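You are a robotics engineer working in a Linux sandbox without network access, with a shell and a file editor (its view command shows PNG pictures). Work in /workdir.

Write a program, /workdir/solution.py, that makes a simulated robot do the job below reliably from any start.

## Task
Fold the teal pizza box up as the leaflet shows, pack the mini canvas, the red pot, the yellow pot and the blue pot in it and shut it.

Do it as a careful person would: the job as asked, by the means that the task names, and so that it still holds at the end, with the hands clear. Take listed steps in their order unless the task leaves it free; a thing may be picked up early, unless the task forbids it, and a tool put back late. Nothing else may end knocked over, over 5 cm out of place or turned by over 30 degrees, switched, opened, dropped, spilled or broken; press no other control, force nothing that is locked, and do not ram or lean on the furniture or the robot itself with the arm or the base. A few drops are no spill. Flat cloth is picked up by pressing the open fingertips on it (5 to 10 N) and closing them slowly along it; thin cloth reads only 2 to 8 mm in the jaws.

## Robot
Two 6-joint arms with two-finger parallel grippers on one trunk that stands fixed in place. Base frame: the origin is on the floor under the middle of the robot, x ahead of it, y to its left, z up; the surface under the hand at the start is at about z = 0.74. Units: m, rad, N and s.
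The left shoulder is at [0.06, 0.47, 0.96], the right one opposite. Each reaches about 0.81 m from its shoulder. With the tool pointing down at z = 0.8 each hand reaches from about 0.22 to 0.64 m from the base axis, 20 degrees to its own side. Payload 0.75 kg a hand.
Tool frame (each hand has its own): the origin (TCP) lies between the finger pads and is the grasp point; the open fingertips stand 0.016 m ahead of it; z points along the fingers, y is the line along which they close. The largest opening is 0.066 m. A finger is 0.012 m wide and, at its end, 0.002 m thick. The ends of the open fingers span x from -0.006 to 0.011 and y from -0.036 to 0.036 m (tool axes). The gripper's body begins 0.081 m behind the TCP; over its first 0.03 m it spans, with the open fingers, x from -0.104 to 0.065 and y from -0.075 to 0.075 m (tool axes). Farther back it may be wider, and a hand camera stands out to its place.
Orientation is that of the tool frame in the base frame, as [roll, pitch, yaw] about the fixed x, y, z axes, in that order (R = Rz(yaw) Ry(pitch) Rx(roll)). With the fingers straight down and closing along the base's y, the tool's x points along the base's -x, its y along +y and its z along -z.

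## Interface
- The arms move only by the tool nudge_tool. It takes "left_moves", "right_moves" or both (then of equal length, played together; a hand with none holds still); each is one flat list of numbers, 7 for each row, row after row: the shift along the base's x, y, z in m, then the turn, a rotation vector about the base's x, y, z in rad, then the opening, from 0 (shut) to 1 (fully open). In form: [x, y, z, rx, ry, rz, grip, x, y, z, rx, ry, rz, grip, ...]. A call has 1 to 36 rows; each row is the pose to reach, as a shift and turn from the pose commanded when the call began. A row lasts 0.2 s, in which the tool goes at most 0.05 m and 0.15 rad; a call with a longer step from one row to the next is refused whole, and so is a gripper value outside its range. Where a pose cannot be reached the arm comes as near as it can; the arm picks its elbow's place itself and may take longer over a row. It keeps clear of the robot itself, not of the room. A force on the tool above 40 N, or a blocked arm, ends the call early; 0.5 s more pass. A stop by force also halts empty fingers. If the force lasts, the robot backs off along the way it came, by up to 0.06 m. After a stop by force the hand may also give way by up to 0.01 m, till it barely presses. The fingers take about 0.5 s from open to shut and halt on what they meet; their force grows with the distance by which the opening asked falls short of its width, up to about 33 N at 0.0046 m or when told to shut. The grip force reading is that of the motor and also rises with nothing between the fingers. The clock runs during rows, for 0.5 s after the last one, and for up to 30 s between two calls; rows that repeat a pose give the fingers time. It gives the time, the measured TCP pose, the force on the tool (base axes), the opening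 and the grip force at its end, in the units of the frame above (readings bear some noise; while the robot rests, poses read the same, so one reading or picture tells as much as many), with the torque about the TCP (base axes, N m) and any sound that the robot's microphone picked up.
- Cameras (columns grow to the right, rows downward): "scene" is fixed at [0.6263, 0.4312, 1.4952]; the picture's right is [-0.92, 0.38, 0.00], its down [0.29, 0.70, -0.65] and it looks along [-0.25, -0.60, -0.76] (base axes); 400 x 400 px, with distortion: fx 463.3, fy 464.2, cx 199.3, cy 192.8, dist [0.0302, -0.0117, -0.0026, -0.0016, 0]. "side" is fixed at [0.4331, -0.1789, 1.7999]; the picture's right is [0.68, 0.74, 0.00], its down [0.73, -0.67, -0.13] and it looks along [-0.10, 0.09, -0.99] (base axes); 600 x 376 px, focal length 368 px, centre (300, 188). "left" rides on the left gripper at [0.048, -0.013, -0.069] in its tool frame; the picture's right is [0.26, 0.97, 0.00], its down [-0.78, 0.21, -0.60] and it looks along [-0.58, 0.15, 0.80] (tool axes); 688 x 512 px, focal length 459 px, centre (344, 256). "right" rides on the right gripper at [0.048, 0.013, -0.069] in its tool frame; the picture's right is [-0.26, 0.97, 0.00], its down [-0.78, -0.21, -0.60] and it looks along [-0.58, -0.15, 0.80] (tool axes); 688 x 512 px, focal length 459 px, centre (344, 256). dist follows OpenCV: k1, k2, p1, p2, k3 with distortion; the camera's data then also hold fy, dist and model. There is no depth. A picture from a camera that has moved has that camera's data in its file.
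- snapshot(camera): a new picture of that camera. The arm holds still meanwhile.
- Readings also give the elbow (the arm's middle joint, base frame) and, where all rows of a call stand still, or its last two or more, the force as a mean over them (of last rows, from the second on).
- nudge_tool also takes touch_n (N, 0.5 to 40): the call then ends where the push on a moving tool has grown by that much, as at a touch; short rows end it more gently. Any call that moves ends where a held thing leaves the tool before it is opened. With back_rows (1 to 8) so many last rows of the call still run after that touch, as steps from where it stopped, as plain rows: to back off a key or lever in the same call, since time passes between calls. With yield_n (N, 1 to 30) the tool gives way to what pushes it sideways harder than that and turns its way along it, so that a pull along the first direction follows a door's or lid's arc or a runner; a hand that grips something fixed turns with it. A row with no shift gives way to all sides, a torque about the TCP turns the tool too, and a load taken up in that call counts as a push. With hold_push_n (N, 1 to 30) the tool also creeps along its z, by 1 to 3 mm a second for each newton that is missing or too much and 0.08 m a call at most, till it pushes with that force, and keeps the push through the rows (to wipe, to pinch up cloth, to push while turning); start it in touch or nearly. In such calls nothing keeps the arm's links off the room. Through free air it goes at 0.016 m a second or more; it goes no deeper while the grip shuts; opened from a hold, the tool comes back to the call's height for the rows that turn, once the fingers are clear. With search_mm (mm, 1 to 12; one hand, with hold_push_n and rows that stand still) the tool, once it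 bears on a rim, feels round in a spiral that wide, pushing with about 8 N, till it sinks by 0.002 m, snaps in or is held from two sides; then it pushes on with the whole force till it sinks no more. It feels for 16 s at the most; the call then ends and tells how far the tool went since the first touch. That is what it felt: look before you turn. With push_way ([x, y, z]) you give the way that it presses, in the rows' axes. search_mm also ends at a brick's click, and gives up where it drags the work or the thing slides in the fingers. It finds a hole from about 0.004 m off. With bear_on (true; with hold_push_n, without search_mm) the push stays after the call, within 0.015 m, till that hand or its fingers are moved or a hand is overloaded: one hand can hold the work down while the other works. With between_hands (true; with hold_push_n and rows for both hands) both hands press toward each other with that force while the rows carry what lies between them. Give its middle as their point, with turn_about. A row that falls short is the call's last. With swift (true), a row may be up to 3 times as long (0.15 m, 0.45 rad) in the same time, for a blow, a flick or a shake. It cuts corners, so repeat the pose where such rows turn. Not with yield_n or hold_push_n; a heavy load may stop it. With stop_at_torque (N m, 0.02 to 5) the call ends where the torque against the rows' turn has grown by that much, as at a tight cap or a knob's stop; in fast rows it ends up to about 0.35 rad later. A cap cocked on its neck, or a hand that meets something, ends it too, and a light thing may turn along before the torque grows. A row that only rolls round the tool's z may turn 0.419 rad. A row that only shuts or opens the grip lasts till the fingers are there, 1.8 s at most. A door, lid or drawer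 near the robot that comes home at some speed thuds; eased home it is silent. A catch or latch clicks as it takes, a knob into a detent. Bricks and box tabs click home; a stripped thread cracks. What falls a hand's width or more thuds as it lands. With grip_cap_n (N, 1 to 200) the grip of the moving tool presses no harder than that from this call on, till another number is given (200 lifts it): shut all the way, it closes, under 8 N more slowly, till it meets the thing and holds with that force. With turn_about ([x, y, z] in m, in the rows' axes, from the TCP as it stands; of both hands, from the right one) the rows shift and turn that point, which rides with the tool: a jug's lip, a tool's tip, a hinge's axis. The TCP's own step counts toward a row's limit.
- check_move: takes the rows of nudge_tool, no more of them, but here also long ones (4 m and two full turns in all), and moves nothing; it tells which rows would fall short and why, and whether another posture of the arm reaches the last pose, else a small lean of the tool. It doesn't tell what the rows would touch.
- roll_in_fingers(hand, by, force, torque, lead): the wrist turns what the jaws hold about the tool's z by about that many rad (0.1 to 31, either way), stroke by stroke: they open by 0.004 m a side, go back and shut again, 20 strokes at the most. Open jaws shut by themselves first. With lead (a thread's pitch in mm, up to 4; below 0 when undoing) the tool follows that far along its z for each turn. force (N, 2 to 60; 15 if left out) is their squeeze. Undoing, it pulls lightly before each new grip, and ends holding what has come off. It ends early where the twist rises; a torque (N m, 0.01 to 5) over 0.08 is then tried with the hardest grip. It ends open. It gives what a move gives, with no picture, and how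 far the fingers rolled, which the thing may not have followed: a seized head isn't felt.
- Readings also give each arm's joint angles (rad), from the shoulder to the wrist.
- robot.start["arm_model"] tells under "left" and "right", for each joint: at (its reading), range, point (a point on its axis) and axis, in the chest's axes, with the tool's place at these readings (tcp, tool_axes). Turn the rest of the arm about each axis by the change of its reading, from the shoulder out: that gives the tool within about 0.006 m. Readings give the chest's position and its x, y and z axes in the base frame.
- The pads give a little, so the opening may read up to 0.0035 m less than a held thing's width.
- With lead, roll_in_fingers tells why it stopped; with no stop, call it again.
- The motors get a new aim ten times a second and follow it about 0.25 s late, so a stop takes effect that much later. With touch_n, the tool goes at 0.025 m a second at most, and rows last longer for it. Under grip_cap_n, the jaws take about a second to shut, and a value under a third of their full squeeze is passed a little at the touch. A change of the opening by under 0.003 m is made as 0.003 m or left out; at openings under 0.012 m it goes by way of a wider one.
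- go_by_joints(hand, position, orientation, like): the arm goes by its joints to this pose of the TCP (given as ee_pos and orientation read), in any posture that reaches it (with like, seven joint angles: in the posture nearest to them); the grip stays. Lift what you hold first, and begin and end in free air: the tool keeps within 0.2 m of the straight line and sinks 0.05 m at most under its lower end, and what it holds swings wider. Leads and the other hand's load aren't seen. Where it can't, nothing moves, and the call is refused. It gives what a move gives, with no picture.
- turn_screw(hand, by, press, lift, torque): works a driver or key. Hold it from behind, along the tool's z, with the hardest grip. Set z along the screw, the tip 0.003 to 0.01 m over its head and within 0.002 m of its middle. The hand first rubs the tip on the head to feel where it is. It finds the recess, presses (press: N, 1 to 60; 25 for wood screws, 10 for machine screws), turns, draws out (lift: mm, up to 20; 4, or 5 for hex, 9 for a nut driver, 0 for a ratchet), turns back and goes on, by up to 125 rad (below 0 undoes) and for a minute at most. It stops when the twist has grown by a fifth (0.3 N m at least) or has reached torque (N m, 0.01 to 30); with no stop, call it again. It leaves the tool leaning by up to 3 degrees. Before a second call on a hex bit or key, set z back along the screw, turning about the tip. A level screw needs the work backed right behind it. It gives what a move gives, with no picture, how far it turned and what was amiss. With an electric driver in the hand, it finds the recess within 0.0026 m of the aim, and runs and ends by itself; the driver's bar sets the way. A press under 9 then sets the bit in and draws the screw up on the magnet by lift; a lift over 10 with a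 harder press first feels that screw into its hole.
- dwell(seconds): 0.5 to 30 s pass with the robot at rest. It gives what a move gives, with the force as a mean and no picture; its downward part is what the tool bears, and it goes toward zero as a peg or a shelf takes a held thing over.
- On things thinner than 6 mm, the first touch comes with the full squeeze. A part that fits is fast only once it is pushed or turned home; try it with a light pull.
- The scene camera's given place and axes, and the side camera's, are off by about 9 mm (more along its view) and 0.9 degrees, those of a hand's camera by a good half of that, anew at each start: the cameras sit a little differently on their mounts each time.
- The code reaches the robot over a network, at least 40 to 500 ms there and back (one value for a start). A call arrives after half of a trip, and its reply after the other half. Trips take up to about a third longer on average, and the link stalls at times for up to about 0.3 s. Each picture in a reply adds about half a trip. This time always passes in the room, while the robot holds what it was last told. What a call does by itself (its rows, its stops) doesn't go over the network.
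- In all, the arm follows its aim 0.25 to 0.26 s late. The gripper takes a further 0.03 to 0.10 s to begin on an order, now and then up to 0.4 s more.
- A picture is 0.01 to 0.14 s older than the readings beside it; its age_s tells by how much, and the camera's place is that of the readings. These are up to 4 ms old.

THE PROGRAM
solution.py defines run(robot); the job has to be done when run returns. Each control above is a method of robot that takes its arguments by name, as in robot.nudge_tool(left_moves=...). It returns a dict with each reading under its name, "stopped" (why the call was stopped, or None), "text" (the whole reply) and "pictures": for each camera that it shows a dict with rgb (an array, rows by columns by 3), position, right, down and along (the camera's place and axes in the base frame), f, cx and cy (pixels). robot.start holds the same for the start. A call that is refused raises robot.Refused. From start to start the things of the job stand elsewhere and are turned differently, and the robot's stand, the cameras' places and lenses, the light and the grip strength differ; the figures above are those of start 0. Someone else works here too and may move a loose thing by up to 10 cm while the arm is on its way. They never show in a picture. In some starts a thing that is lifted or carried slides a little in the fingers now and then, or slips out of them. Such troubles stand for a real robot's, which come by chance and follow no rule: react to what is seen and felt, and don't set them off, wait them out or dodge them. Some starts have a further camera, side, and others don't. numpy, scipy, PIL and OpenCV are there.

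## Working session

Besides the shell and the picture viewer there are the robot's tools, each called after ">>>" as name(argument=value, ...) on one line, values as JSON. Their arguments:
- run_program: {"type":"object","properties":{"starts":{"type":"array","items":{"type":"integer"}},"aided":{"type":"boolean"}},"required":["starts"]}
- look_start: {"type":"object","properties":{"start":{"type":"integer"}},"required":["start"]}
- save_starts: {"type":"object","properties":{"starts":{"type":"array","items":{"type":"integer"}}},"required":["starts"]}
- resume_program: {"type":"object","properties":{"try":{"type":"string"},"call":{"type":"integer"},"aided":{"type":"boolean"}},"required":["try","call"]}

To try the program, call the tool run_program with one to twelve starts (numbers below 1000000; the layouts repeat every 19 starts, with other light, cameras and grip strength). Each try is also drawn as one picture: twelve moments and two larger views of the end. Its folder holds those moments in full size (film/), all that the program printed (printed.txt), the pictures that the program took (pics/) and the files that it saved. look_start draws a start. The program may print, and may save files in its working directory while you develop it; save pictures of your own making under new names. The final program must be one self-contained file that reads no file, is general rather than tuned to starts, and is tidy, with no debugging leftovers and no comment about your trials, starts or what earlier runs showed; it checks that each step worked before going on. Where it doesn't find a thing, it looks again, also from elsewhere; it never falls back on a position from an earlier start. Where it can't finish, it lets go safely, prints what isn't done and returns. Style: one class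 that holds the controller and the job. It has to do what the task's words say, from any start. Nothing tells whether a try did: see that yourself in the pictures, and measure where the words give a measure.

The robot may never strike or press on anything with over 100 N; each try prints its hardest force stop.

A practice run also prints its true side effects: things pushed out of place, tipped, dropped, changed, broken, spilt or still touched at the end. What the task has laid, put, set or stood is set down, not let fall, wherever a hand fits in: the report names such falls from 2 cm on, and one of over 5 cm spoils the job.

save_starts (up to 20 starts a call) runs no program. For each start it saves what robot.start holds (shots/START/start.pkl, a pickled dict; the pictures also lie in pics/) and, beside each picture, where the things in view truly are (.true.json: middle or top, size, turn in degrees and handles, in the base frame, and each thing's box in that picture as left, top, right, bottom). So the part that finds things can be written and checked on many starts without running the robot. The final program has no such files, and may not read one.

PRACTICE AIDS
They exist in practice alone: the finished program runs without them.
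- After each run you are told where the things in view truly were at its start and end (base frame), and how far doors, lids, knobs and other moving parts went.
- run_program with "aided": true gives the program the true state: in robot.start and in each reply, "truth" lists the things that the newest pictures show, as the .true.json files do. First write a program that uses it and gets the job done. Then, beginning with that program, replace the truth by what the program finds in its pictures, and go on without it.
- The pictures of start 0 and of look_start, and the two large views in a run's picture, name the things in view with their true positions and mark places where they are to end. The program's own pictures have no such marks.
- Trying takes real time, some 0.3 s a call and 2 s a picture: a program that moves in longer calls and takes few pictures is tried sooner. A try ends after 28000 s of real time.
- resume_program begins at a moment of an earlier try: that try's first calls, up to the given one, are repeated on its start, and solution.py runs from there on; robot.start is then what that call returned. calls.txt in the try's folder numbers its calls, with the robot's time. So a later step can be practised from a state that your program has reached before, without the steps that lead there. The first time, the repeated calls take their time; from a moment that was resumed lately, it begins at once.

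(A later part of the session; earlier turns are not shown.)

>>> run_program(starts=[142,143,144,148,149,150,151,152,155,164,166,156], aided=true)

```text
start 142: the program ran to its end; ended at 1298 s after 667 calls; force stops 1, the hardest at 40 N; side effects: none; picture: runs/086_start142/film.png
truly, at the start (base frame, m): teal pizza box middle [0.418, -0.09, 0.741], turned -170.0 degrees; mini canvas middle [0.349, 0.244, 0.749], turned 107.0 degrees; teal pizza box inside top [0.418, -0.092, 0.743], turned -170.0 degrees; red pot middle [0.358, 0.36, 0.75], turned 20.0 degrees; yellow pot middle [0.541, 0.223, 0.75], turned 100.0 degrees; blue pot middle [0.253, 0.263, 0.75], turned -166.0 degrees; teal pizza box right front ear middle [0.288, 0.007, 0.741], turned to -0.0 degrees (shut 90.0, open 0.0); teal pizza box right side middle [0.307, -0.109, 0.741], turned to 0.0 degrees (shut 90.0, open 0.0); teal pizza box front wall middle [0.398, 0.025, 0.741], turned to -0.0 degrees (shut 90.0, open 0.0); teal pizza box wall top middle [0.393, 0.054, 0.741], turned to -0.0 degrees (shut 90.0, open 0.0); teal pizza box inner wall middle [0.389, 0.082, 0.741], turned to 0.0 degrees (shut 90.0, open 0.0); teal pizza box right back ear middle [0.327, -0.224, 0.741], turned to 0.0 degrees (shut 90.0, open 0.0); teal pizza box left front ear middle [0.509, 0.044, 0.741], turned to -0.0 degrees (shut 90.0, open 0.0); teal pizza box back wall middle [0.438, -0.206, 0.741], turned to -0.0 degrees (shut 90.0, open 0.0); teal pizza box left side middle [0.528, -0.072, 0.741], turned to 0.0 degrees (shut 90.0, open 0.0); teal pizza box left back ear middle [0.548, -0.187, 0.741], turned to 0.0 degrees (shut 90.0, open 0.0)
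truly, at the end (base frame, m): teal pizza box middle [0.401, 0.011, 0.741], turned 172.0 degrees; mini canvas middle [0.369, -0.014, 0.752], turned -8.0 degrees; teal pizza box inside top [0.401, 0.01, 0.743], turned 172.0 degrees; red pot middle [0.431, -0.03, 0.753], turned -43.0 degrees; yellow pot middle [0.439, 0.044, 0.753], turned 28.0 degrees; blue pot middle [0.371, 0.058, 0.753], turned 143.0 degrees; teal pizza box right front ear middle [0.356, 0.107, 0.767], turned to 89.6 degrees (shut 90.0, open 0.0); teal pizza box wall top middle [0.413, 0.099, 0.793], turned to 90.5 degrees (shut 90.0, open 0.0); teal pizza box front wall middle [0.414, 0.102, 0.767], turned to 89.4 degrees (shut 90.0, open 0.0); teal pizza box inner wall middle [0.413, 0.095, 0.767], turned to 88.7 degrees (shut 90.0, open 0.0); teal pizza box lid flap middle [0.412, 0.091, 0.765], turned to 85.2 degrees (shut 90.0, open 0.0); teal pizza box right back ear middle [0.332, -0.068, 0.767], turned to 89.5 degrees (shut 90.0, open 0.0); teal pizza box back wall middle [0.389, -0.08, 0.767], turned to 87.6 degrees (shut 90.0, open 0.0); teal pizza box left front ear middle [0.47, 0.091, 0.767], turned to 89.6 degrees (shut 90.0, open 0.0); teal pizza box left back ear middle [0.447, -0.084, 0.767], turned to 89.5 degrees (shut 90.0, open 0.0); teal pizza box right side middle [0.315, 0.023, 0.767], turned to 89.6 degrees (shut 90.0, open 0.0)
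truly, parts that move: teal pizza box right front ear turns from 90 (shut) to 0 (open) degrees: -0 at the start, -58 to 149.4 on the way, 89.6 at the end; teal pizza box right side turns from 90 (shut) to 0 (open) degrees: 0 at the start, 0 to 156.5 on the way, 89.6 at the end; teal pizza box front wall turns from 90 (shut) to 0 (open) degrees: -0 at the start, -0.1 to 90.6 on the way, 89.4 at the end; teal pizza box wall top turns from 90 (shut) to 0 (open) degrees: -0 at the start, -0.5 to 98.4 on the way, 90.5 at the end; teal pizza box inner wall turns from 90 (shut) to 0 (open) degrees: 0 at the start, 0 to 109.8 on the way, 88.7 at the end; teal pizza box right back ear turns from 90 (shut) to 0 (open) degrees: 0 at the start, -58.4 to 150.4 on the way, 89.5 at the end; teal pizza box left front ear turns from 90 (shut) to 0 (open) degrees: -0 at the start, -25.3 to 149.6 on the way, 89.6 at the end; teal pizza box back wall turns from 90 (shut) to 0 (open) degrees: -0 at the start, -0.8 to 90.5 on the way, 87.6 at the end
['5:137:stopped in row 9 (right hand): the force on the to'] | 401,11,172 Rs=90 Rfe=90 Lfe=90 Rbe=90 Lbe=90 fw=89 top=90 iw=89 bw=88 flap=85

start 143: the program ran to its end; ended at 1679 s after 951 calls; force stops 1, the hardest at 40 N; side effects: none; picture: runs/086_start143/film.png
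truly, at the start (base frame, m): teal pizza box middle [0.311, -0.148, 0.741], turned 113.0 degrees; mini canvas middle [0.627, 0.188, 0.749], turned -86.0 degrees; teal pizza box inside top [0.31, -0.149, 0.743], turned 113.0 degrees; red pot middle [0.497, 0.257, 0.75], turned -38.0 degrees; yellow pot middle [0.311, 0.074, 0.75], turned 130.0 degrees; blue pot middle [0.467, 0.076, 0.75], turned -54.0 degrees; teal pizza box front wall middle [0.419, -0.102, 0.741], turned to -0.0 degrees (shut 90.0, open 0.0); teal pizza box right side middle [0.267, -0.045, 0.741], turned to 0.0 degrees (shut 90.0, open 0.0); teal pizza box wall top middle [0.446, -0.09, 0.741], turned to -0.0 degrees (shut 90.0, open 0.0); teal pizza box left side middle [0.355, -0.251, 0.741], turned to 0.0 degrees (shut 90.0, open 0.0); teal pizza box right front ear middle [0.375, 0.001, 0.741], turned to -0.0 degrees (shut 90.0, open 0.0); teal pizza box back wall middle [0.203, -0.194, 0.741], turned to -0.0 degrees (shut 90.0, open 0.0); teal pizza box inner wall middle [0.472, -0.079, 0.741], turned to 0.0 degrees (shut 90.0, open 0.0); teal pizza box left front ear middle [0.463, -0.205, 0.741], turned to -0.0 degrees (shut 90.0, open 0.0); teal pizza box right back ear middle [0.16, -0.091, 0.741], turned to 0.0 degrees (shut 90.0, open 0.0); teal pizza box left back ear middle [0.248, -0.297, 0.741], turned to 0.0 degrees (shut 90.0, open 0.0)
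truly, at the end (base frame, m): teal pizza box middle [0.417, 0.019, 0.741], turned 164.0 degrees; mini canvas middle [0.383, 0.004, 0.752], turned 163.0 degrees; teal pizza box inside top [0.417, 0.018, 0.743], turned 164.0 degrees; red pot middle [0.445, -0.019, 0.753], turned -117.0 degrees; yellow pot middle [0.458, 0.049, 0.753], turned 82.0 degrees; blue pot middle [0.393, 0.072, 0.753], turned -147.0 degrees; teal pizza box lid flap middle [0.341, -0.244, 0.885], turned to 69.6 degrees (shut 90.0, open 0.0); teal pizza box right lid wing middle [0.282, -0.148, 0.836], turned to 85.9 degrees (shut 90.0, open 0.0); teal pizza box lid middle [0.36, -0.179, 0.817], turned to -1.0 degrees (shut 90.0, open 0.0); teal pizza box left lid wing middle [0.442, -0.194, 0.836], turned to 86.6 degrees (shut 90.0, open 0.0); teal pizza box right front ear middle [0.386, 0.12, 0.767], turned to 89.6 degrees (shut 90.0, open 0.0); teal pizza box wall top middle [0.441, 0.105, 0.793], turned to 81.9 degrees (shut 90.0, open 0.0); teal pizza box front wall middle [0.442, 0.108, 0.767], turned to 89.5 degrees (shut 90.0, open 0.0); teal pizza box inner wall middle [0.44, 0.101, 0.768], turned to 97.2 degrees (shut 90.0, open 0.0); teal pizza box back wall middle [0.386, -0.089, 0.756], turned to 34.1 degrees (shut 90.0, open 0.0); teal pizza box right side middle [0.334, 0.043, 0.767], turned to 89.2 degrees (shut 90.0, open 0.0)
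truly, parts that move: teal pizza box front wall turns from 90 (shut) to 0 (open) degrees: -0 at the start, -0.1 to 90.6 on the way, 89.5 at the end; teal pizza box right side turns from 90 (shut) to 0 (open) degrees: 0 at the start, 0 to 158.2 on the way, 89.2 at the end; teal pizza box wall top turns from 90 (shut) to 0 (open) degrees: -0 at the start, -0.6 to 98.3 on the way, 81.9 at the end; teal pizza box left side turns from 90 (shut) to 0 (open) degrees: 0 at the start, 0 to 148.1 on the way, 88.9 at the end; teal pizza box right front ear turns from 90 (shut) to 0 (open) degrees: -0 at the start, -63.5 to 150.3 on the way, 89.6 at the end; teal pizza box back wall turns from 90 (shut) to 0 (open) degrees: -0 at the start, -3.1 to 35.1 on the way, 34.1 at the end; teal pizza box inner wall turns from 90 (shut) to 0 (open) degrees: 0 at the start, 0 to 109.7 on the way, 97.2 at the end; teal pizza box left front ear turns from 90 (shut) to 0 (open) degrees: -0 at the start, -27.8 to 148.2 on the way, 89.6 at the end
FAILED 15 ['5:204:stopped in row 4 (right hand): the force on the to', '15:758:the blue pot is not to be seen', '15:812:the blue pot is not to be seen', '15:943:the blue pot is not to be seen from close by'] | 417,19,164 Rs=89 Rfe=90 fw=90 top=82 iw=97 bw=34 Rw=86 Lw=87 flap=70

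start 144: the program ran to its end; ended at 1122 s after 632 calls; force stops 0; side effects: none; picture: runs/086_start144/film.png
truly, at the start (base frame, m): teal pizza box middle [0.366, -0.043, 0.741], turned -147.0 degrees; mini canvas middle [0.396, 0.239, 0.749], turned 176.0 degrees; teal pizza box inside top [0.367, -0.044, 0.743], turned -147.0 degrees; red pot middle [0.303, 0.223, 0.75], turned 72.0 degrees; yellow pot middle [0.517, 0.324, 0.75], turned 91.0 degrees; blue pot middle [0.569, 0.21, 0.75], turned 164.0 degrees; teal pizza box front wall middle [0.302, 0.056, 0.741], turned to -0.0 degrees (shut 90.0, open 0.0); teal pizza box right side middle [0.272, -0.104, 0.741], turned to 0.0 degrees (shut 90.0, open 0.0); teal pizza box left side middle [0.46, 0.018, 0.741], turned to 0.0 degrees (shut 90.0, open 0.0); teal pizza box wall top middle [0.286, 0.08, 0.741], turned to -0.0 degrees (shut 90.0, open 0.0); teal pizza box back wall middle [0.43, -0.141, 0.741], turned to -0.0 degrees (shut 90.0, open 0.0); teal pizza box right front ear middle [0.208, -0.005, 0.741], turned to -0.0 degrees (shut 90.0, open 0.0); teal pizza box inner wall middle [0.271, 0.104, 0.741], turned to 0.0 degrees (shut 90.0, open 0.0); teal pizza box left front ear middle [0.396, 0.117, 0.741], turned to -0.0 degrees (shut 90.0, open 0.0); teal pizza box right back ear middle [0.336, -0.202, 0.741], turned to 0.0 degrees (shut 90.0, open 0.0); teal pizza box left back ear middle [0.524, -0.08, 0.741], turned to 0.0 degrees (shut 90.0, open 0.0)
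truly, at the end (base frame, m): teal pizza box middle [0.403, 0.01, 0.741], turned 168.0 degrees; mini canvas middle [0.368, -0.013, 0.752], turned 168.0 degrees; teal pizza box inside top [0.402, 0.009, 0.743], turned 168.0 degrees; red pot middle [0.424, -0.062, 0.753], turned 21.0 degrees; yellow pot middle [0.442, 0.04, 0.753], turned 7.0 degrees; blue pot middle [0.374, 0.063, 0.753], turned 87.0 degrees; teal pizza box wall top middle [0.421, 0.097, 0.793], turned to 90.3 degrees (shut 90.0, open 0.0); teal pizza box front wall middle [0.422, 0.1, 0.767], turned to 89.4 degrees (shut 90.0, open 0.0); teal pizza box inner wall middle [0.421, 0.093, 0.767], turned to 88.9 degrees (shut 90.0, open 0.0); teal pizza box back wall middle [0.383, -0.08, 0.767], turned to 87.6 degrees (shut 90.0, open 0.0); teal pizza box lid flap middle [0.42, 0.089, 0.765], turned to 85.2 degrees (shut 90.0, open 0.0); teal pizza box right back ear middle [0.327, -0.064, 0.767], turned to 89.5 degrees (shut 90.0, open 0.0); teal pizza box left back ear middle [0.441, -0.088, 0.767], turned to 89.5 degrees (shut 90.0, open 0.0); teal pizza box right side middle [0.318, 0.029, 0.767], turned to 89.7 degrees (shut 90.0, open 0.0); teal pizza box right lid wing middle [0.321, 0.024, 0.769], turned to 88.0 degrees (shut 90.0, open 0.0); teal pizza box left front ear middle [0.477, 0.085, 0.767], turned to 89.6 degrees (shut 90.0, open 0.0)
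truly, parts that move: teal pizza box front wall turns from 90 (shut) to 0 (open) degrees: -0 at the start, -0.1 to 90.6 on the way, 89.4 at the end; teal pizza box right side turns from 90 (shut) to 0 (open) degrees: 0 at the start, 0 to 157.5 on the way, 89.7 at the end; teal pizza box left side turns from 90 (shut) to 0 (open) degrees: 0 at the start, 0 to 147.5 on the way, 89.7 at the end; teal pizza box wall top turns from 90 (shut) to 0 (open) degrees: -0 at the start, -0.5 to 98.3 on the way, 90.3 at the end; teal pizza box back wall turns from 90 (shut) to 0 (open) degrees: -0 at the start, -0.8 to 90.5 on the way, 87.6 at the end; teal pizza box right front ear turns from 90 (shut) to 0 (open) degrees: -0 at the start, -61.1 to 150.2 on the way, 89.6 at the end; teal pizza box inner wall turns from 90 (shut) to 0 (open) degrees: 0 at the start, 0 to 108.3 on the way, 88.9 at the end; teal pizza box left front ear turns from 90 (shut) to 0 (open) degrees: -0 at the start, -26.4 to 148.9 on the way, 89.6 at the end
[] | 403,10,168 Rs=90 Lfe=90 Rbe=90 Lbe=90 fw=89 top=90 iw=89 bw=88 Rw=88 flap=85

start 148: the program ran to its end; ended at 1168 s after 666 calls; force stops 0; side effects: none; picture: runs/086_start148/film.png
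truly, at the start (base frame, m): teal pizza box middle [0.418, -0.084, 0.741], turned -149.0 degrees; mini canvas middle [0.359, 0.278, 0.749], turned 108.0 degrees; teal pizza box inside top [0.418, -0.086, 0.743], turned -149.0 degrees; red pot middle [0.536, 0.221, 0.75], turned 100.0 degrees; yellow pot middle [0.606, 0.325, 0.75], turned 141.0 degrees; blue pot middle [0.448, 0.252, 0.75], turned 18.0 degrees; teal pizza box inner wall middle [0.328, 0.065, 0.741], turned to 0.0 degrees (shut 90.0, open 0.0); teal pizza box right front ear middle [0.261, -0.041, 0.741], turned to -0.0 degrees (shut 90.0, open 0.0); teal pizza box left front ear middle [0.453, 0.074, 0.741], turned to -0.0 degrees (shut 90.0, open 0.0); teal pizza box wall top middle [0.342, 0.041, 0.741], turned to -0.0 degrees (shut 90.0, open 0.0); teal pizza box front wall middle [0.357, 0.016, 0.741], turned to -0.0 degrees (shut 90.0, open 0.0); teal pizza box right side middle [0.321, -0.142, 0.741], turned to 0.0 degrees (shut 90.0, open 0.0); teal pizza box left side middle [0.514, -0.027, 0.741], turned to 0.0 degrees (shut 90.0, open 0.0); teal pizza box right back ear middle [0.382, -0.242, 0.741], turned to 0.0 degrees (shut 90.0, open 0.0); teal pizza box back wall middle [0.478, -0.185, 0.741], turned to -0.0 degrees (shut 90.0, open 0.0); teal pizza box left back ear middle [0.574, -0.127, 0.741], turned to 0.0 degrees (shut 90.0, open 0.0)
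truly, at the end (base frame, m): teal pizza box middle [0.411, 0.024, 0.741], turned 172.0 degrees; mini canvas middle [0.379, -0.004, 0.752], turned -9.0 degrees; teal pizza box inside top [0.411, 0.022, 0.743], turned 172.0 degrees; red pot middle [0.442, -0.019, 0.753], turned 43.0 degrees; yellow pot middle [0.446, 0.051, 0.753], turned 58.0 degrees; blue pot middle [0.381, 0.068, 0.753], turned -52.0 degrees; teal pizza box right front ear middle [0.367, 0.119, 0.767], turned to 89.6 degrees (shut 90.0, open 0.0); teal pizza box wall top middle [0.424, 0.111, 0.793], turned to 88.2 degrees (shut 90.0, open 0.0); teal pizza box front wall middle [0.424, 0.115, 0.767], turned to 89.4 degrees (shut 90.0, open 0.0); teal pizza box inner wall middle [0.423, 0.108, 0.768], turned to 91.0 degrees (shut 90.0, open 0.0); teal pizza box lid flap middle [0.423, 0.103, 0.765], turned to 85.3 degrees (shut 90.0, open 0.0); teal pizza box right back ear middle [0.341, -0.056, 0.767], turned to 89.6 degrees (shut 90.0, open 0.0); teal pizza box back wall middle [0.398, -0.068, 0.767], turned to 87.7 degrees (shut 90.0, open 0.0); teal pizza box right side middle [0.325, 0.036, 0.767], turned to 89.7 degrees (shut 90.0, open 0.0); teal pizza box left back ear middle [0.456, -0.072, 0.767], turned to 89.6 degrees (shut 90.0, open 0.0); teal pizza box right lid wing middle [0.329, 0.031, 0.769], turned to 88.0 degrees (shut 90.0, open 0.0)
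truly, parts that move: teal pizza box inner wall turns from 90 (shut) to 0 (open) degrees: 0 at the start, 0 to 109.2 on the way, 91 at the end; teal pizza box right front ear turns from 90 (shut) to 0 (open) degrees: -0 at the start, -49.3 to 149.1 on the way, 89.6 at the end; teal pizza box left front ear turns from 90 (shut) to 0 (open) degrees: -0 at the start, -23.1 to 148.5 on the way, 89.6 at the end; teal pizza box wall top turns from 90 (shut) to 0 (open) degrees: -0 at the start, -0.4 to 98.3 on the way, 88.2 at the end; teal pizza box front wall turns from 90 (shut) to 0 (open) degrees: -0 at the start, -0.1 to 90.6 on the way, 89.4 at the end; teal pizza box right side turns from 90 (shut) to 0 (open) degrees: 0 at the start, 0 to 154.1 on the way, 89.7 at the end; teal pizza box left side turns from 90 (shut) to 0 (open) degrees: 0 at the start, 0 to 146.4 on the way, 89.6 at the end; teal pizza box right back ear turns from 90 (shut) to 0 (open) degrees: 0 at the start, -49.7 to 150 on the way, 89.6 at the end
['12:504:the mini canvas is not in the jaws'] | 411,24,172 Rs=90 Rfe=90 Rbe=90 Lbe=90 fw=89 top=88 iw=91 bw=88 Rw=88 flap=85

start 149: the program ran to its end; ended at 729 s after 383 calls; force stops 1, the hardest at 48 N; side effects: none; picture: runs/086_start149/film.png
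truly, at the start (base frame, m): teal pizza box middle [0.351, -0.183, 0.741], turned 171.0 degrees; mini canvas middle [0.61, 0.157, 0.749], turned -81.0 degrees; teal pizza box inside top [0.351, -0.185, 0.743], turned 171.0 degrees; red pot middle [0.446, 0.144, 0.75], turned -176.0 degrees; yellow pot middle [0.581, 0.01, 0.75], turned -164.0 degrees; blue pot middle [0.569, -0.136, 0.75], turned 5.0 degrees; teal pizza box back wall middle [0.334, -0.299, 0.741], turned to -0.0 degrees (shut 90.0, open 0.0); teal pizza box left side middle [0.462, -0.2, 0.741], turned to 0.0 degrees (shut 90.0, open 0.0); teal pizza box right side middle [0.24, -0.166, 0.741], turned to 0.0 degrees (shut 90.0, open 0.0); teal pizza box left back ear middle [0.445, -0.315, 0.741], turned to 0.0 degrees (shut 90.0, open 0.0); teal pizza box right back ear middle [0.223, -0.282, 0.741], turned to 0.0 degrees (shut 90.0, open 0.0); teal pizza box front wall middle [0.369, -0.067, 0.741], turned to -0.0 degrees (shut 90.0, open 0.0); teal pizza box inner wall middle [0.377, -0.01, 0.741], turned to 0.0 degrees (shut 90.0, open 0.0); teal pizza box wall top middle [0.373, -0.039, 0.741], turned to -0.0 degrees (shut 90.0, open 0.0); teal pizza box left front ear middle [0.48, -0.084, 0.741], turned to -0.0 degrees (shut 90.0, open 0.0); teal pizza box lid middle [0.317, -0.41, 0.741], turned to 0.0 degrees (shut 90.0, open 0.0)
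truly, at the end (base frame, m): teal pizza box middle [0.366, -0.028, 0.741], turned -179.0 degrees; mini canvas middle [0.61, 0.157, 0.749], turned -81.0 degrees; teal pizza box inside top [0.366, -0.03, 0.743], turned -179.0 degrees; red pot middle [0.518, 0.173, 0.75], turned -168.0 degrees; yellow pot middle [0.59, 0.083, 0.75], turned -158.0 degrees; blue pot middle [0.569, -0.136, 0.75], turned 5.0 degrees; teal pizza box right lid wing middle [0.268, -0.262, 0.742], turned to 0.1 degrees (shut 90.0, open 0.0); teal pizza box lid middle [0.37, -0.257, 0.741], turned to 0.0 degrees (shut 90.0, open 0.0); teal pizza box right back ear middle [0.27, -0.144, 0.767], turned to -23.2 degrees (shut 90.0, open 0.0); teal pizza box lid flap middle [0.372, -0.365, 0.742], turned to 0.0 degrees (shut 90.0, open 0.0); teal pizza box inner wall middle [0.363, 0.147, 0.742], turned to 0.1 degrees (shut 90.0, open 0.0); teal pizza box back wall middle [0.368, -0.145, 0.741], turned to -0.0 degrees (shut 90.0, open 0.0); teal pizza box right front ear middle [0.266, 0.085, 0.767], turned to -22.9 degrees (shut 90.0, open 0.0); teal pizza box wall top middle [0.363, 0.118, 0.742], turned to -0.1 degrees (shut 90.0, open 0.0); teal pizza box left lid wing middle [0.472, -0.259, 0.742], turned to 0.2 degrees (shut 90.0, open 0.0); teal pizza box left back ear middle [0.461, -0.143, 0.767], turned to -10.8 degrees (shut 90.0, open 0.0)
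truly, parts that move: teal pizza box back wall turns from 90 (shut) to 0 (open) degrees: -0 at the start, -0.1 to 0.6 on the way, -0 at the end; teal pizza box left side turns from 90 (shut) to 0 (open) degrees: 0 at the start, 0 to 147.4 on the way, 87 at the end; teal pizza box right side turns from 90 (shut) to 0 (open) degrees: 0 at the start, 0 to 154.2 on the way, 89.4 at the end; teal pizza box left back ear turns from 90 (shut) to 0 (open) degrees: 0 at the start, -26.5 to 0.2 on the way, -10.8 at the end; teal pizza box right back ear turns from 90 (shut) to 0 (open) degrees: 0 at the start, -50 to 0.4 on the way, -23.2 at the end; teal pizza box front wall turns from 90 (shut) to 0 (open) degrees: -0 at the start, -0.1 to 0.5 on the way, 0 at the end; teal pizza box inner wall turns from 90 (shut) to 0 (open) degrees: 0 at the start, -0.3 to 0.5 on the way, 0.1 at the end; teal pizza box wall top turns from 90 (shut) to 0 (open) degrees: -0 at the start, -0.5 to -0 on the way, -0.1 at the end
FAILED 6 ['5:153:stopped in row 1 (right hand): the force on the to', '6:320:the left hand does not reach [266.  99. 843.]', '6:348:the left hand does not reach [266.  99. 843.]', '6:375:the left hand does not reach [264.  99. 843.]'] | 366,-28,181 Rfe=-23 Rbe=-23 Lbe=-11

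start 150: the program ran to its end; ended at 1542 s after 706 calls; force stops 2, the hardest at 40 N; side effects: none; picture: runs/086_start150/film.png
truly, at the start (base frame, m): teal pizza box middle [0.408, -0.032, 0.741], turned 177.0 degrees; mini canvas middle [0.551, 0.341, 0.749], turned -136.0 degrees; teal pizza box inside top [0.408, -0.034, 0.743], turned 177.0 degrees; red pot middle [0.433, 0.311, 0.75], turned -96.0 degrees; yellow pot middle [0.379, 0.222, 0.75], turned -60.0 degrees; blue pot middle [0.285, 0.218, 0.75], turned -122.0 degrees; teal pizza box right side middle [0.296, -0.026, 0.741], turned to 0.0 degrees (shut 90.0, open 0.0); teal pizza box right front ear middle [0.303, 0.091, 0.741], turned to -0.0 degrees (shut 90.0, open 0.0); teal pizza box right back ear middle [0.289, -0.142, 0.741], turned to 0.0 degrees (shut 90.0, open 0.0); teal pizza box front wall middle [0.415, 0.085, 0.741], turned to -0.0 degrees (shut 90.0, open 0.0); teal pizza box back wall middle [0.401, -0.15, 0.741], turned to -0.0 degrees (shut 90.0, open 0.0); teal pizza box wall top middle [0.416, 0.113, 0.741], turned to -0.0 degrees (shut 90.0, open 0.0); teal pizza box inner wall middle [0.418, 0.142, 0.741], turned to 0.0 degrees (shut 90.0, open 0.0); teal pizza box left side middle [0.52, -0.039, 0.741], turned to 0.0 degrees (shut 90.0, open 0.0); teal pizza box right lid wing middle [0.292, -0.259, 0.741], turned to 0.0 degrees (shut 90.0, open 0.0); teal pizza box left front ear middle [0.527, 0.078, 0.741], turned to -0.0 degrees (shut 90.0, open 0.0)
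truly, at the end (base frame, m): teal pizza box middle [0.395, 0.13, 0.741], turned 110.0 degrees; mini canvas middle [0.338, 0.133, 0.752], turned 108.0 degrees; teal pizza box inside top [0.393, 0.129, 0.743], turned 110.0 degrees; red pot middle [0.336, 0.083, 0.753], turned 148.0 degrees; yellow pot middle [0.354, 0.046, 0.753], turned 75.0 degrees; blue pot middle [0.391, 0.157, 0.753], turned 120.0 degrees; teal pizza box right lid wing middle [0.242, 0.162, 0.867], turned to 86.8 degrees (shut 90.0, open 0.0); teal pizza box lid flap middle [0.25, 0.076, 0.954], turned to 69.3 degrees (shut 90.0, open 0.0); teal pizza box right side middle [0.365, 0.211, 0.767], turned to 89.6 degrees (shut 90.0, open 0.0); teal pizza box lid middle [0.253, 0.077, 0.859], turned to 36.0 degrees (shut 90.0, open 0.0); teal pizza box right back ear middle [0.29, 0.153, 0.767], turned to 85.9 degrees (shut 90.0, open 0.0); teal pizza box right front ear middle [0.458, 0.214, 0.767], turned to 89.6 degrees (shut 90.0, open 0.0); teal pizza box wall top middle [0.478, 0.161, 0.792], turned to 90.6 degrees (shut 90.0, open 0.0); teal pizza box left lid wing middle [0.299, 0.006, 0.867], turned to 87.3 degrees (shut 90.0, open 0.0); teal pizza box back wall middle [0.291, 0.091, 0.758], turned to 40.2 degrees (shut 90.0, open 0.0); teal pizza box inner wall middle [0.474, 0.159, 0.767], turned to 88.6 degrees (shut 90.0, open 0.0)
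truly, parts that move: teal pizza box right side turns from 90 (shut) to 0 (open) degrees: 0 at the start, 0 to 156.1 on the way, 89.6 at the end; teal pizza box right front ear turns from 90 (shut) to 0 (open) degrees: -0 at the start, -56.7 to 149.5 on the way, 89.6 at the end; teal pizza box right back ear turns from 90 (shut) to 0 (open) degrees: 0 at the start, -57 to 149.6 on the way, 85.9 at the end; teal pizza box front wall turns from 90 (shut) to 0 (open) degrees: -0 at the start, -0.1 to 90.6 on the way, 89.4 at the end; teal pizza box back wall turns from 90 (shut) to 0 (open) degrees: -0 at the start, -0.9 to 90.6 on the way, 40.2 at the end; teal pizza box wall top turns from 90 (shut) to 0 (open) degrees: -0 at the start, -0.5 to 98.3 on the way, 90.6 at the end; teal pizza box inner wall turns from 90 (shut) to 0 (open) degrees: 0 at the start, 0 to 109.4 on the way, 88.6 at the end; teal pizza box left side turns from 90 (shut) to 0 (open) degrees: 0 at the start, 0 to 147 on the way, 89.4 at the end
FAILED 16 ['16:613:stopped in row 2 (right hand): the force on the to', '16:669:stopped in row 2 (right hand): the force on the to', '16:698:the box is not to be seen'] | 395,130,110 Rs=90 Rfe=90 Rbe=86 top=91 iw=89 bw=40 lid=36 Rw=87 Lw=87 flap=69

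start 151: the program ran to its end; ended at 1266 s after 645 calls; force stops 0; side effects: none; picture: runs/086_start151/film.png
truly, at the start (base frame, m): teal pizza box middle [0.505, -0.002, 0.741], turned -173.0 degrees; mini canvas middle [0.342, 0.317, 0.749], turned -88.0 degrees; teal pizza box inside top [0.505, -0.004, 0.743], turned -173.0 degrees; red pot middle [0.538, 0.286, 0.75], turned -21.0 degrees; yellow pot middle [0.465, 0.304, 0.75], turned 8.0 degrees; blue pot middle [0.352, 0.211, 0.75], turned 123.0 degrees; teal pizza box right side middle [0.394, -0.015, 0.741], turned to 0.0 degrees (shut 90.0, open 0.0); teal pizza box right front ear middle [0.38, 0.101, 0.741], turned to -0.0 degrees (shut 90.0, open 0.0); teal pizza box right back ear middle [0.408, -0.131, 0.741], turned to 0.0 degrees (shut 90.0, open 0.0); teal pizza box front wall middle [0.491, 0.114, 0.741], turned to -0.0 degrees (shut 90.0, open 0.0); teal pizza box wall top middle [0.488, 0.143, 0.741], turned to -0.0 degrees (shut 90.0, open 0.0); teal pizza box back wall middle [0.519, -0.118, 0.741], turned to -0.0 degrees (shut 90.0, open 0.0); teal pizza box inner wall middle [0.484, 0.171, 0.741], turned to 0.0 degrees (shut 90.0, open 0.0); teal pizza box right lid wing middle [0.432, -0.245, 0.741], turned to 0.0 degrees (shut 90.0, open 0.0); teal pizza box lid middle [0.533, -0.23, 0.741], turned to 0.0 degrees (shut 90.0, open 0.0); teal pizza box left side middle [0.617, 0.011, 0.741], turned to 0.0 degrees (shut 90.0, open 0.0)
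truly, at the end (base frame, m): teal pizza box middle [0.409, 0.014, 0.741], turned 172.0 degrees; mini canvas middle [0.376, -0.014, 0.752], turned 174.0 degrees; teal pizza box inside top [0.408, 0.013, 0.743], turned 172.0 degrees; red pot middle [0.439, -0.026, 0.753], turned -84.0 degrees; yellow pot middle [0.447, 0.045, 0.753], turned -69.0 degrees; blue pot middle [0.379, 0.059, 0.753], turned 66.0 degrees; teal pizza box right front ear middle [0.363, 0.109, 0.767], turned to 89.6 degrees (shut 90.0, open 0.0); teal pizza box wall top middle [0.42, 0.102, 0.793], turned to 89.3 degrees (shut 90.0, open 0.0); teal pizza box front wall middle [0.421, 0.105, 0.767], turned to 89.4 degrees (shut 90.0, open 0.0); teal pizza box inner wall middle [0.42, 0.098, 0.767], turned to 89.9 degrees (shut 90.0, open 0.0); teal pizza box lid flap middle [0.419, 0.094, 0.765], turned to 85.2 degrees (shut 90.0, open 0.0); teal pizza box right back ear middle [0.339, -0.066, 0.767], turned to 89.5 degrees (shut 90.0, open 0.0); teal pizza box back wall middle [0.396, -0.078, 0.767], turned to 87.6 degrees (shut 90.0, open 0.0); teal pizza box left back ear middle [0.454, -0.081, 0.767], turned to 89.5 degrees (shut 90.0, open 0.0); teal pizza box left front ear middle [0.477, 0.094, 0.767], turned to 89.6 degrees (shut 90.0, open 0.0); teal pizza box right side middle [0.323, 0.026, 0.767], turned to 89.7 degrees (shut 90.0, open 0.0)
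truly, parts that move: teal pizza box right side turns from 90 (shut) to 0 (open) degrees: 0 at the start, 0 to 155 on the way, 89.7 at the end; teal pizza box right front ear turns from 90 (shut) to 0 (open) degrees: -0 at the start, -52.7 to 149.4 on the way, 89.6 at the end; teal pizza box right back ear turns from 90 (shut) to 0 (open) degrees: 0 at the start, -53.1 to 150.1 on the way, 89.5 at the end; teal pizza box front wall turns from 90 (shut) to 0 (open) degrees: -0 at the start, -0.1 to 90.6 on the way, 89.4 at the end; teal pizza box wall top turns from 90 (shut) to 0 (open) degrees: -0 at the start, -0.5 to 98.3 on the way, 89.3 at the end; teal pizza box back wall turns from 90 (shut) to 0 (open) degrees: -0 at the start, -0.7 to 90.5 on the way, 87.6 at the end; teal pizza box inner wall turns from 90 (shut) to 0 (open) degrees: 0 at the start, 0 to 109.2 on the way, 89.9 at the end; teal pizza box right lid wing turns from 90 (shut) to 0 (open) degrees: 0 at the start, -0.1 to 145.5 on the way, 88 at the end
[] | 409,14,172 Rs=90 Rfe=90 Lfe=90 Rbe=90 Lbe=90 fw=89 top=89 iw=90 bw=88 flap=85

start 152: the program ran to its end; ended at 1519 s after 774 calls; force stops 0; side effects: none; picture: runs/086_start152/film.png
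truly, at the start (base frame, m): teal pizza box middle [0.285, -0.173, 0.741], turned 147.0 degrees; mini canvas middle [0.594, -0.101, 0.749], turned 26.0 degrees; teal pizza box inside top [0.284, -0.175, 0.743], turned 147.0 degrees; red pot middle [0.593, 0.11, 0.75], turned -42.0 degrees; yellow pot middle [0.407, 0.128, 0.75], turned 27.0 degrees; blue pot middle [0.509, 0.05, 0.75], turned -168.0 degrees; teal pizza box left side middle [0.378, -0.235, 0.741], turned to 0.0 degrees (shut 90.0, open 0.0); teal pizza box left front ear middle [0.443, -0.137, 0.741], turned to -0.0 degrees (shut 90.0, open 0.0); teal pizza box front wall middle [0.349, -0.075, 0.741], turned to -0.0 degrees (shut 90.0, open 0.0); teal pizza box wall top middle [0.365, -0.051, 0.741], turned to -0.0 degrees (shut 90.0, open 0.0); teal pizza box left back ear middle [0.314, -0.332, 0.741], turned to 0.0 degrees (shut 90.0, open 0.0); teal pizza box inner wall middle [0.381, -0.027, 0.741], turned to 0.0 degrees (shut 90.0, open 0.0); teal pizza box back wall middle [0.22, -0.271, 0.741], turned to -0.0 degrees (shut 90.0, open 0.0); teal pizza box right side middle [0.191, -0.111, 0.741], turned to 0.0 degrees (shut 90.0, open 0.0); teal pizza box right front ear middle [0.256, -0.013, 0.741], turned to -0.0 degrees (shut 90.0, open 0.0); teal pizza box left lid wing middle [0.242, -0.424, 0.741], turned to 0.0 degrees (shut 90.0, open 0.0)
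truly, at the end (base frame, m): teal pizza box middle [0.448, 0.102, 0.741], turned 166.0 degrees; mini canvas middle [0.413, 0.079, 0.752], turned -14.0 degrees; teal pizza box inside top [0.448, 0.101, 0.743], turned 166.0 degrees; red pot middle [0.474, 0.054, 0.753], turned -110.0 degrees; yellow pot middle [0.487, 0.126, 0.753], turned -30.0 degrees; blue pot middle [0.422, 0.15, 0.753], turned 133.0 degrees; teal pizza box right front ear middle [0.414, 0.202, 0.767], turned to 89.6 degrees (shut 90.0, open 0.0); teal pizza box lid flap middle [0.434, 0.045, 0.966], turned to -1.1 degrees (shut 90.0, open 0.0); teal pizza box right lid wing middle [0.35, 0.05, 0.861], turned to 86.0 degrees (shut 90.0, open 0.0); teal pizza box wall top middle [0.47, 0.188, 0.793], turned to 90.2 degrees (shut 90.0, open 0.0); teal pizza box right side middle [0.364, 0.123, 0.767], turned to 89.3 degrees (shut 90.0, open 0.0); teal pizza box front wall middle [0.471, 0.192, 0.767], turned to 89.4 degrees (shut 90.0, open 0.0); teal pizza box inner wall middle [0.469, 0.185, 0.767], turned to 89.0 degrees (shut 90.0, open 0.0); teal pizza box lid middle [0.426, 0.011, 0.864], turned to 56.0 degrees (shut 90.0, open 0.0); teal pizza box left front ear middle [0.526, 0.174, 0.767], turned to 89.6 degrees (shut 90.0, open 0.0); teal pizza box right back ear middle [0.371, 0.03, 0.767], turned to 88.4 degrees (shut 90.0, open 0.0)
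truly, parts that move: teal pizza box left side turns from 90 (shut) to 0 (open) degrees: 0 at the start, 0 to 148.3 on the way, 89.3 at the end; teal pizza box left front ear turns from 90 (shut) to 0 (open) degrees: -0 at the start, -27.8 to 148.6 on the way, 89.6 at the end; teal pizza box front wall turns from 90 (shut) to 0 (open) degrees: -0 at the start, -0.1 to 90.6 on the way, 89.4 at the end; teal pizza box wall top turns from 90 (shut) to 0 (open) degrees: -0 at the start, -0.4 to 98.2 on the way, 90.2 at the end; teal pizza box left back ear turns from 90 (shut) to 0 (open) degrees: 0 at the start, -27.9 to 150.2 on the way, 88.9 at the end; teal pizza box inner wall turns from 90 (shut) to 0 (open) degrees: 0 at the start, 0 to 109.2 on the way, 89 at the end; teal pizza box back wall turns from 90 (shut) to 0 (open) degrees: -0 at the start, -3.2 to 90.5 on the way, 53 at the end; teal pizza box right side turns from 90 (shut) to 0 (open) degrees: 0 at the start, 0 to 151.9 on the way, 89.3 at the end
FAILED 16 ['16:689:the lid is not shut', '16:716:the box is not to be seen', '16:766:the box is not to be seen'] | 448,102,166 Rs=89 Rfe=90 Lfe=90 Rbe=88 fw=89 top=90 iw=89 lid=56 Rw=86

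start 155: the program ran to its end; ended at 1407 s after 791 calls; force stops 0; side effects: none; picture: runs/086_start155/film.png
truly, at the start (base frame, m): teal pizza box middle [0.294, -0.192, 0.741], turned 119.0 degrees; mini canvas middle [0.527, 0.007, 0.749], turned -178.0 degrees; teal pizza box inside top [0.293, -0.192, 0.743], turned 119.0 degrees; red pot middle [0.323, 0.09, 0.75], turned -92.0 degrees; yellow pot middle [0.575, -0.098, 0.75], turned 10.0 degrees; blue pot middle [0.437, 0.189, 0.75], turned 14.0 degrees; teal pizza box left side middle [0.348, -0.29, 0.741], turned to 0.0 degrees (shut 90.0, open 0.0); teal pizza box left front ear middle [0.451, -0.233, 0.741], turned to -0.0 degrees (shut 90.0, open 0.0); teal pizza box front wall middle [0.397, -0.135, 0.741], turned to -0.0 degrees (shut 90.0, open 0.0); teal pizza box wall top middle [0.422, -0.121, 0.741], turned to -0.0 degrees (shut 90.0, open 0.0); teal pizza box inner wall middle [0.447, -0.107, 0.741], turned to 0.0 degrees (shut 90.0, open 0.0); teal pizza box left back ear middle [0.246, -0.346, 0.741], turned to 0.0 degrees (shut 90.0, open 0.0); teal pizza box right front ear middle [0.343, -0.037, 0.741], turned to -0.0 degrees (shut 90.0, open 0.0); teal pizza box back wall middle [0.192, -0.248, 0.741], turned to -0.0 degrees (shut 90.0, open 0.0); teal pizza box right side middle [0.24, -0.093, 0.741], turned to 0.0 degrees (shut 90.0, open 0.0); leaflet middle [0.557, -0.502, 0.873], turned -140.0 degrees
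truly, at the end (base frame, m): teal pizza box middle [0.473, 0.205, 0.781], turned 130.0 degrees; mini canvas middle [0.412, 0.188, 0.767], turned 121.0 degrees; teal pizza box inside top [0.471, 0.203, 0.781], turned 130.0 degrees; red pot middle [0.375, 0.119, 0.757], turned 12.0 degrees; yellow pot middle [0.413, 0.089, 0.754], turned -64.0 degrees; blue pot middle [0.451, 0.12, 0.76], turned 164.0 degrees; teal pizza box right side middle [0.408, 0.266, 0.804], turned to 85.7 degrees (shut 90.0, open 0.0); teal pizza box right front ear middle [0.488, 0.294, 0.844], turned to 87.3 degrees (shut 90.0, open 0.0); teal pizza box right lid wing middle [0.263, 0.138, 0.8], turned to 86.9 degrees (shut 90.0, open 0.0); teal pizza box inner wall middle [0.522, 0.245, 0.874], turned to 47.6 degrees (shut 90.0, open 0.0); teal pizza box right back ear middle [0.361, 0.19, 0.766], turned to 80.5 degrees (shut 90.0, open 0.0); teal pizza box wall top middle [0.543, 0.263, 0.872], turned to 56.4 degrees (shut 90.0, open 0.0); teal pizza box front wall middle [0.541, 0.261, 0.845], turned to 52.8 degrees (shut 90.0, open 0.0); teal pizza box lid middle [0.311, 0.07, 0.781], turned to 27.2 degrees (shut 90.0, open 0.0); teal pizza box back wall middle [0.39, 0.135, 0.741], turned to 25.4 degrees (shut 90.0, open 0.0); teal pizza box lid flap middle [0.254, 0.022, 0.842], turned to 69.3 degrees (shut 90.0, open 0.0)
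truly, parts that move: teal pizza box left side turns from 90 (shut) to 0 (open) degrees: 0 at the start, 0 to 147.2 on the way, 83 at the end; teal pizza box left front ear turns from 90 (shut) to 0 (open) degrees: -0 at the start, -25.5 to 149.2 on the way, 86.7 at the end; teal pizza box front wall turns from 90 (shut) to 0 (open) degrees: -0 at the start, -0.1 to 90.6 on the way, 52.8 at the end; teal pizza box wall top turns from 90 (shut) to 0 (open) degrees: -0 at the start, -0.5 to 98.3 on the way, 56.4 at the end; teal pizza box inner wall turns from 90 (shut) to 0 (open) degrees: 0 at the start, 0 to 108.4 on the way, 47.6 at the end; teal pizza box left back ear turns from 90 (shut) to 0 (open) degrees: 0 at the start, -25.8 to 150.4 on the way, 78.9 at the end; teal pizza box right front ear turns from 90 (shut) to 0 (open) degrees: -0 at the start, -69.4 to 149.6 on the way, 87.3 at the end; teal pizza box back wall turns from 90 (shut) to 0 (open) degrees: -0 at the start, -2.6 to 90.9 on the way, 25.4 at the end
FAILED 16 ['16:729:the box is not to be seen', '16:756:the box is not to be seen', '16:783:the box is not to be seen'] | 473,205,130 t25 Rs=86 Rfe=87 Rbe=80 fw=53 top=56 iw=48 bw=25 lid=27 Rw=87 flap=69

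start 164: the program ran to its end; ended at 1584 s after 790 calls; force stops 0; side effects: none; picture: runs/086_start164/film.png
truly, at the start (base frame, m): teal pizza box middle [0.329, -0.249, 0.741], turned 99.0 degrees; mini canvas middle [0.581, 0.079, 0.749], turned -49.0 degrees; teal pizza box inside top [0.327, -0.25, 0.743], turned 99.0 degrees; red pot middle [0.379, -0.024, 0.75], turned -110.0 degrees; yellow pot middle [0.585, -0.019, 0.75], turned 31.0 degrees; blue pot middle [0.485, -0.026, 0.75], turned 149.0 degrees; teal pizza box right side middle [0.311, -0.139, 0.741], turned to 0.0 degrees (shut 90.0, open 0.0); teal pizza box front wall middle [0.444, -0.231, 0.741], turned to -0.0 degrees (shut 90.0, open 0.0); teal pizza box right front ear middle [0.427, -0.12, 0.741], turned to -0.0 degrees (shut 90.0, open 0.0); teal pizza box wall top middle [0.473, -0.226, 0.741], turned to -0.0 degrees (shut 90.0, open 0.0); teal pizza box inner wall middle [0.501, -0.221, 0.741], turned to 0.0 degrees (shut 90.0, open 0.0); teal pizza box left side middle [0.347, -0.36, 0.741], turned to 0.0 degrees (shut 90.0, open 0.0); teal pizza box back wall middle [0.213, -0.268, 0.741], turned to -0.0 degrees (shut 90.0, open 0.0); teal pizza box right back ear middle [0.195, -0.158, 0.741], turned to 0.0 degrees (shut 90.0, open 0.0); teal pizza box left front ear middle [0.463, -0.341, 0.741], turned to -0.0 degrees (shut 90.0, open 0.0); teal pizza box left back ear middle [0.231, -0.379, 0.741], turned to 0.0 degrees (shut 90.0, open 0.0)
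truly, at the end (base frame, m): teal pizza box middle [0.402, 0.011, 0.741], turned 167.0 degrees; mini canvas middle [0.366, -0.016, 0.752], turned 167.0 degrees; red pot middle [0.428, -0.037, 0.753], turned -141.0 degrees; yellow pot middle [0.444, 0.04, 0.753], turned -28.0 degrees; blue pot middle [0.376, 0.055, 0.753], turned 96.0 degrees; teal pizza box right front ear middle [0.367, 0.11, 0.767], turned to 89.6 degrees (shut 90.0, open 0.0); teal pizza box wall top middle [0.423, 0.097, 0.793], turned to 90.1 degrees (shut 90.0, open 0.0); teal pizza box front wall middle [0.423, 0.1, 0.767], turned to 89.4 degrees (shut 90.0, open 0.0); teal pizza box inner wall middle [0.422, 0.093, 0.767], turned to 89.1 degrees (shut 90.0, open 0.0); teal pizza box back wall middle [0.381, -0.079, 0.767], turned to 87.6 degrees (shut 90.0, open 0.0); teal pizza box lid flap middle [0.421, 0.089, 0.765], turned to 85.2 degrees (shut 90.0, open 0.0); teal pizza box right back ear middle [0.325, -0.062, 0.767], turned to 89.5 degrees (shut 90.0, open 0.0); teal pizza box left back ear middle [0.439, -0.089, 0.767], turned to 89.5 degrees (shut 90.0, open 0.0); teal pizza box right side middle [0.318, 0.031, 0.767], turned to 89.7 degrees (shut 90.0, open 0.0); teal pizza box right lid wing middle [0.321, 0.026, 0.769], turned to 88.0 degrees (shut 90.0, open 0.0); teal pizza box left front ear middle [0.478, 0.084, 0.767], turned to 89.6 degrees (shut 90.0, open 0.0)
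truly, parts that move: teal pizza box right side turns from 90 (shut) to 0 (open) degrees: 0 at the start, -0.1 to 157.4 on the way, 89.7 at the end; teal pizza box front wall turns from 90 (shut) to 0 (open) degrees: -0 at the start, -0.1 to 90.7 on the way, 89.4 at the end; teal pizza box right front ear turns from 90 (shut) to 0 (open) degrees: -0 at the start, -60.8 to 149.7 on the way, 89.6 at the end; teal pizza box wall top turns from 90 (shut) to 0 (open) degrees: -0 at the start, -0.4 to 98.3 on the way, 90.1 at the end; teal pizza box inner wall turns from 90 (shut) to 0 (open) degrees: 0 at the start, 0 to 109.3 on the way, 89.1 at the end; teal pizza box left side turns from 90 (shut) to 0 (open) degrees: 0 at the start, -0.1 to 145.2 on the way, 89.6 at the end; teal pizza box back wall turns from 90 (shut) to 0 (open) degrees: -0 at the start, -2.8 to 90.5 on the way, 87.6 at the end; teal pizza box right back ear turns from 90 (shut) to 0 (open) degrees: 0 at the start, -61.2 to 149.5 on the way, 89.5 at the end
[] | 402,11,167 Rs=90 Rfe=90 Lfe=90 Rbe=90 Lbe=90 fw=89 top=90 iw=89 bw=88 Rw=88 flap=85

start 166: the program ran to its end; ended at 1510 s after 748 calls; force stops 0; side effects: none; picture: runs/086_start166/film.png
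truly, at the start (base frame, m): teal pizza box middle [0.379, -0.131, 0.741], turned 19.0 degrees; mini canvas middle [0.456, 0.225, 0.749], turned -20.0 degrees; teal pizza box inside top [0.378, -0.129, 0.743], turned 19.0 degrees; red pot middle [0.549, 0.23, 0.75], turned 43.0 degrees; yellow pot middle [0.248, 0.323, 0.75], turned 73.0 degrees; blue pot middle [0.368, 0.413, 0.75], turned -41.0 degrees; teal pizza box back wall middle [0.341, -0.02, 0.741], turned to -0.0 degrees (shut 90.0, open 0.0); teal pizza box right back ear middle [0.447, 0.016, 0.741], turned to 0.0 degrees (shut 90.0, open 0.0); teal pizza box left back ear middle [0.235, -0.057, 0.741], turned to 0.0 degrees (shut 90.0, open 0.0); teal pizza box lid middle [0.305, 0.086, 0.741], turned to 0.0 degrees (shut 90.0, open 0.0); teal pizza box right side middle [0.485, -0.095, 0.741], turned to 0.0 degrees (shut 90.0, open 0.0); teal pizza box left side middle [0.273, -0.167, 0.741], turned to 0.0 degrees (shut 90.0, open 0.0); teal pizza box right lid wing middle [0.4, 0.122, 0.741], turned to 0.0 degrees (shut 90.0, open 0.0); teal pizza box left lid wing middle [0.207, 0.056, 0.741], turned to 0.0 degrees (shut 90.0, open 0.0); teal pizza box front wall middle [0.417, -0.242, 0.741], turned to -0.0 degrees (shut 90.0, open 0.0); teal pizza box lid flap middle [0.27, 0.188, 0.741], turned to 0.0 degrees (shut 90.0, open 0.0)
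truly, at the end (base frame, m): teal pizza box middle [0.388, -0.019, 0.741], turned 165.0 degrees; mini canvas middle [0.354, -0.039, 0.752], turned -15.0 degrees; teal pizza box inside top [0.387, -0.021, 0.743], turned 165.0 degrees; red pot middle [0.413, -0.058, 0.753], turned -21.0 degrees; yellow pot middle [0.428, 0.008, 0.753], turned 7.0 degrees; blue pot middle [0.364, 0.031, 0.753], turned -135.0 degrees; teal pizza box back wall middle [0.364, -0.108, 0.767], turned to 87.9 degrees (shut 90.0, open 0.0); teal pizza box right back ear middle [0.309, -0.089, 0.767], turned to 89.5 degrees (shut 90.0, open 0.0); teal pizza box left back ear middle [0.421, -0.119, 0.767], turned to 89.5 degrees (shut 90.0, open 0.0); teal pizza box right front ear middle [0.356, 0.081, 0.767], turned to 89.6 degrees (shut 90.0, open 0.0); teal pizza box wall top middle [0.411, 0.067, 0.793], turned to 82.4 degrees (shut 90.0, open 0.0); teal pizza box front wall middle [0.411, 0.07, 0.767], turned to 89.5 degrees (shut 90.0, open 0.0); teal pizza box inner wall middle [0.41, 0.063, 0.768], turned to 96.8 degrees (shut 90.0, open 0.0); teal pizza box lid flap middle [0.408, 0.059, 0.765], turned to 85.5 degrees (shut 90.0, open 0.0); teal pizza box lid middle [0.386, -0.026, 0.789], turned to 94.3 degrees (shut 90.0, open 0.0); teal pizza box left front ear middle [0.466, 0.052, 0.767], turned to 89.6 degrees (shut 90.0, open 0.0)
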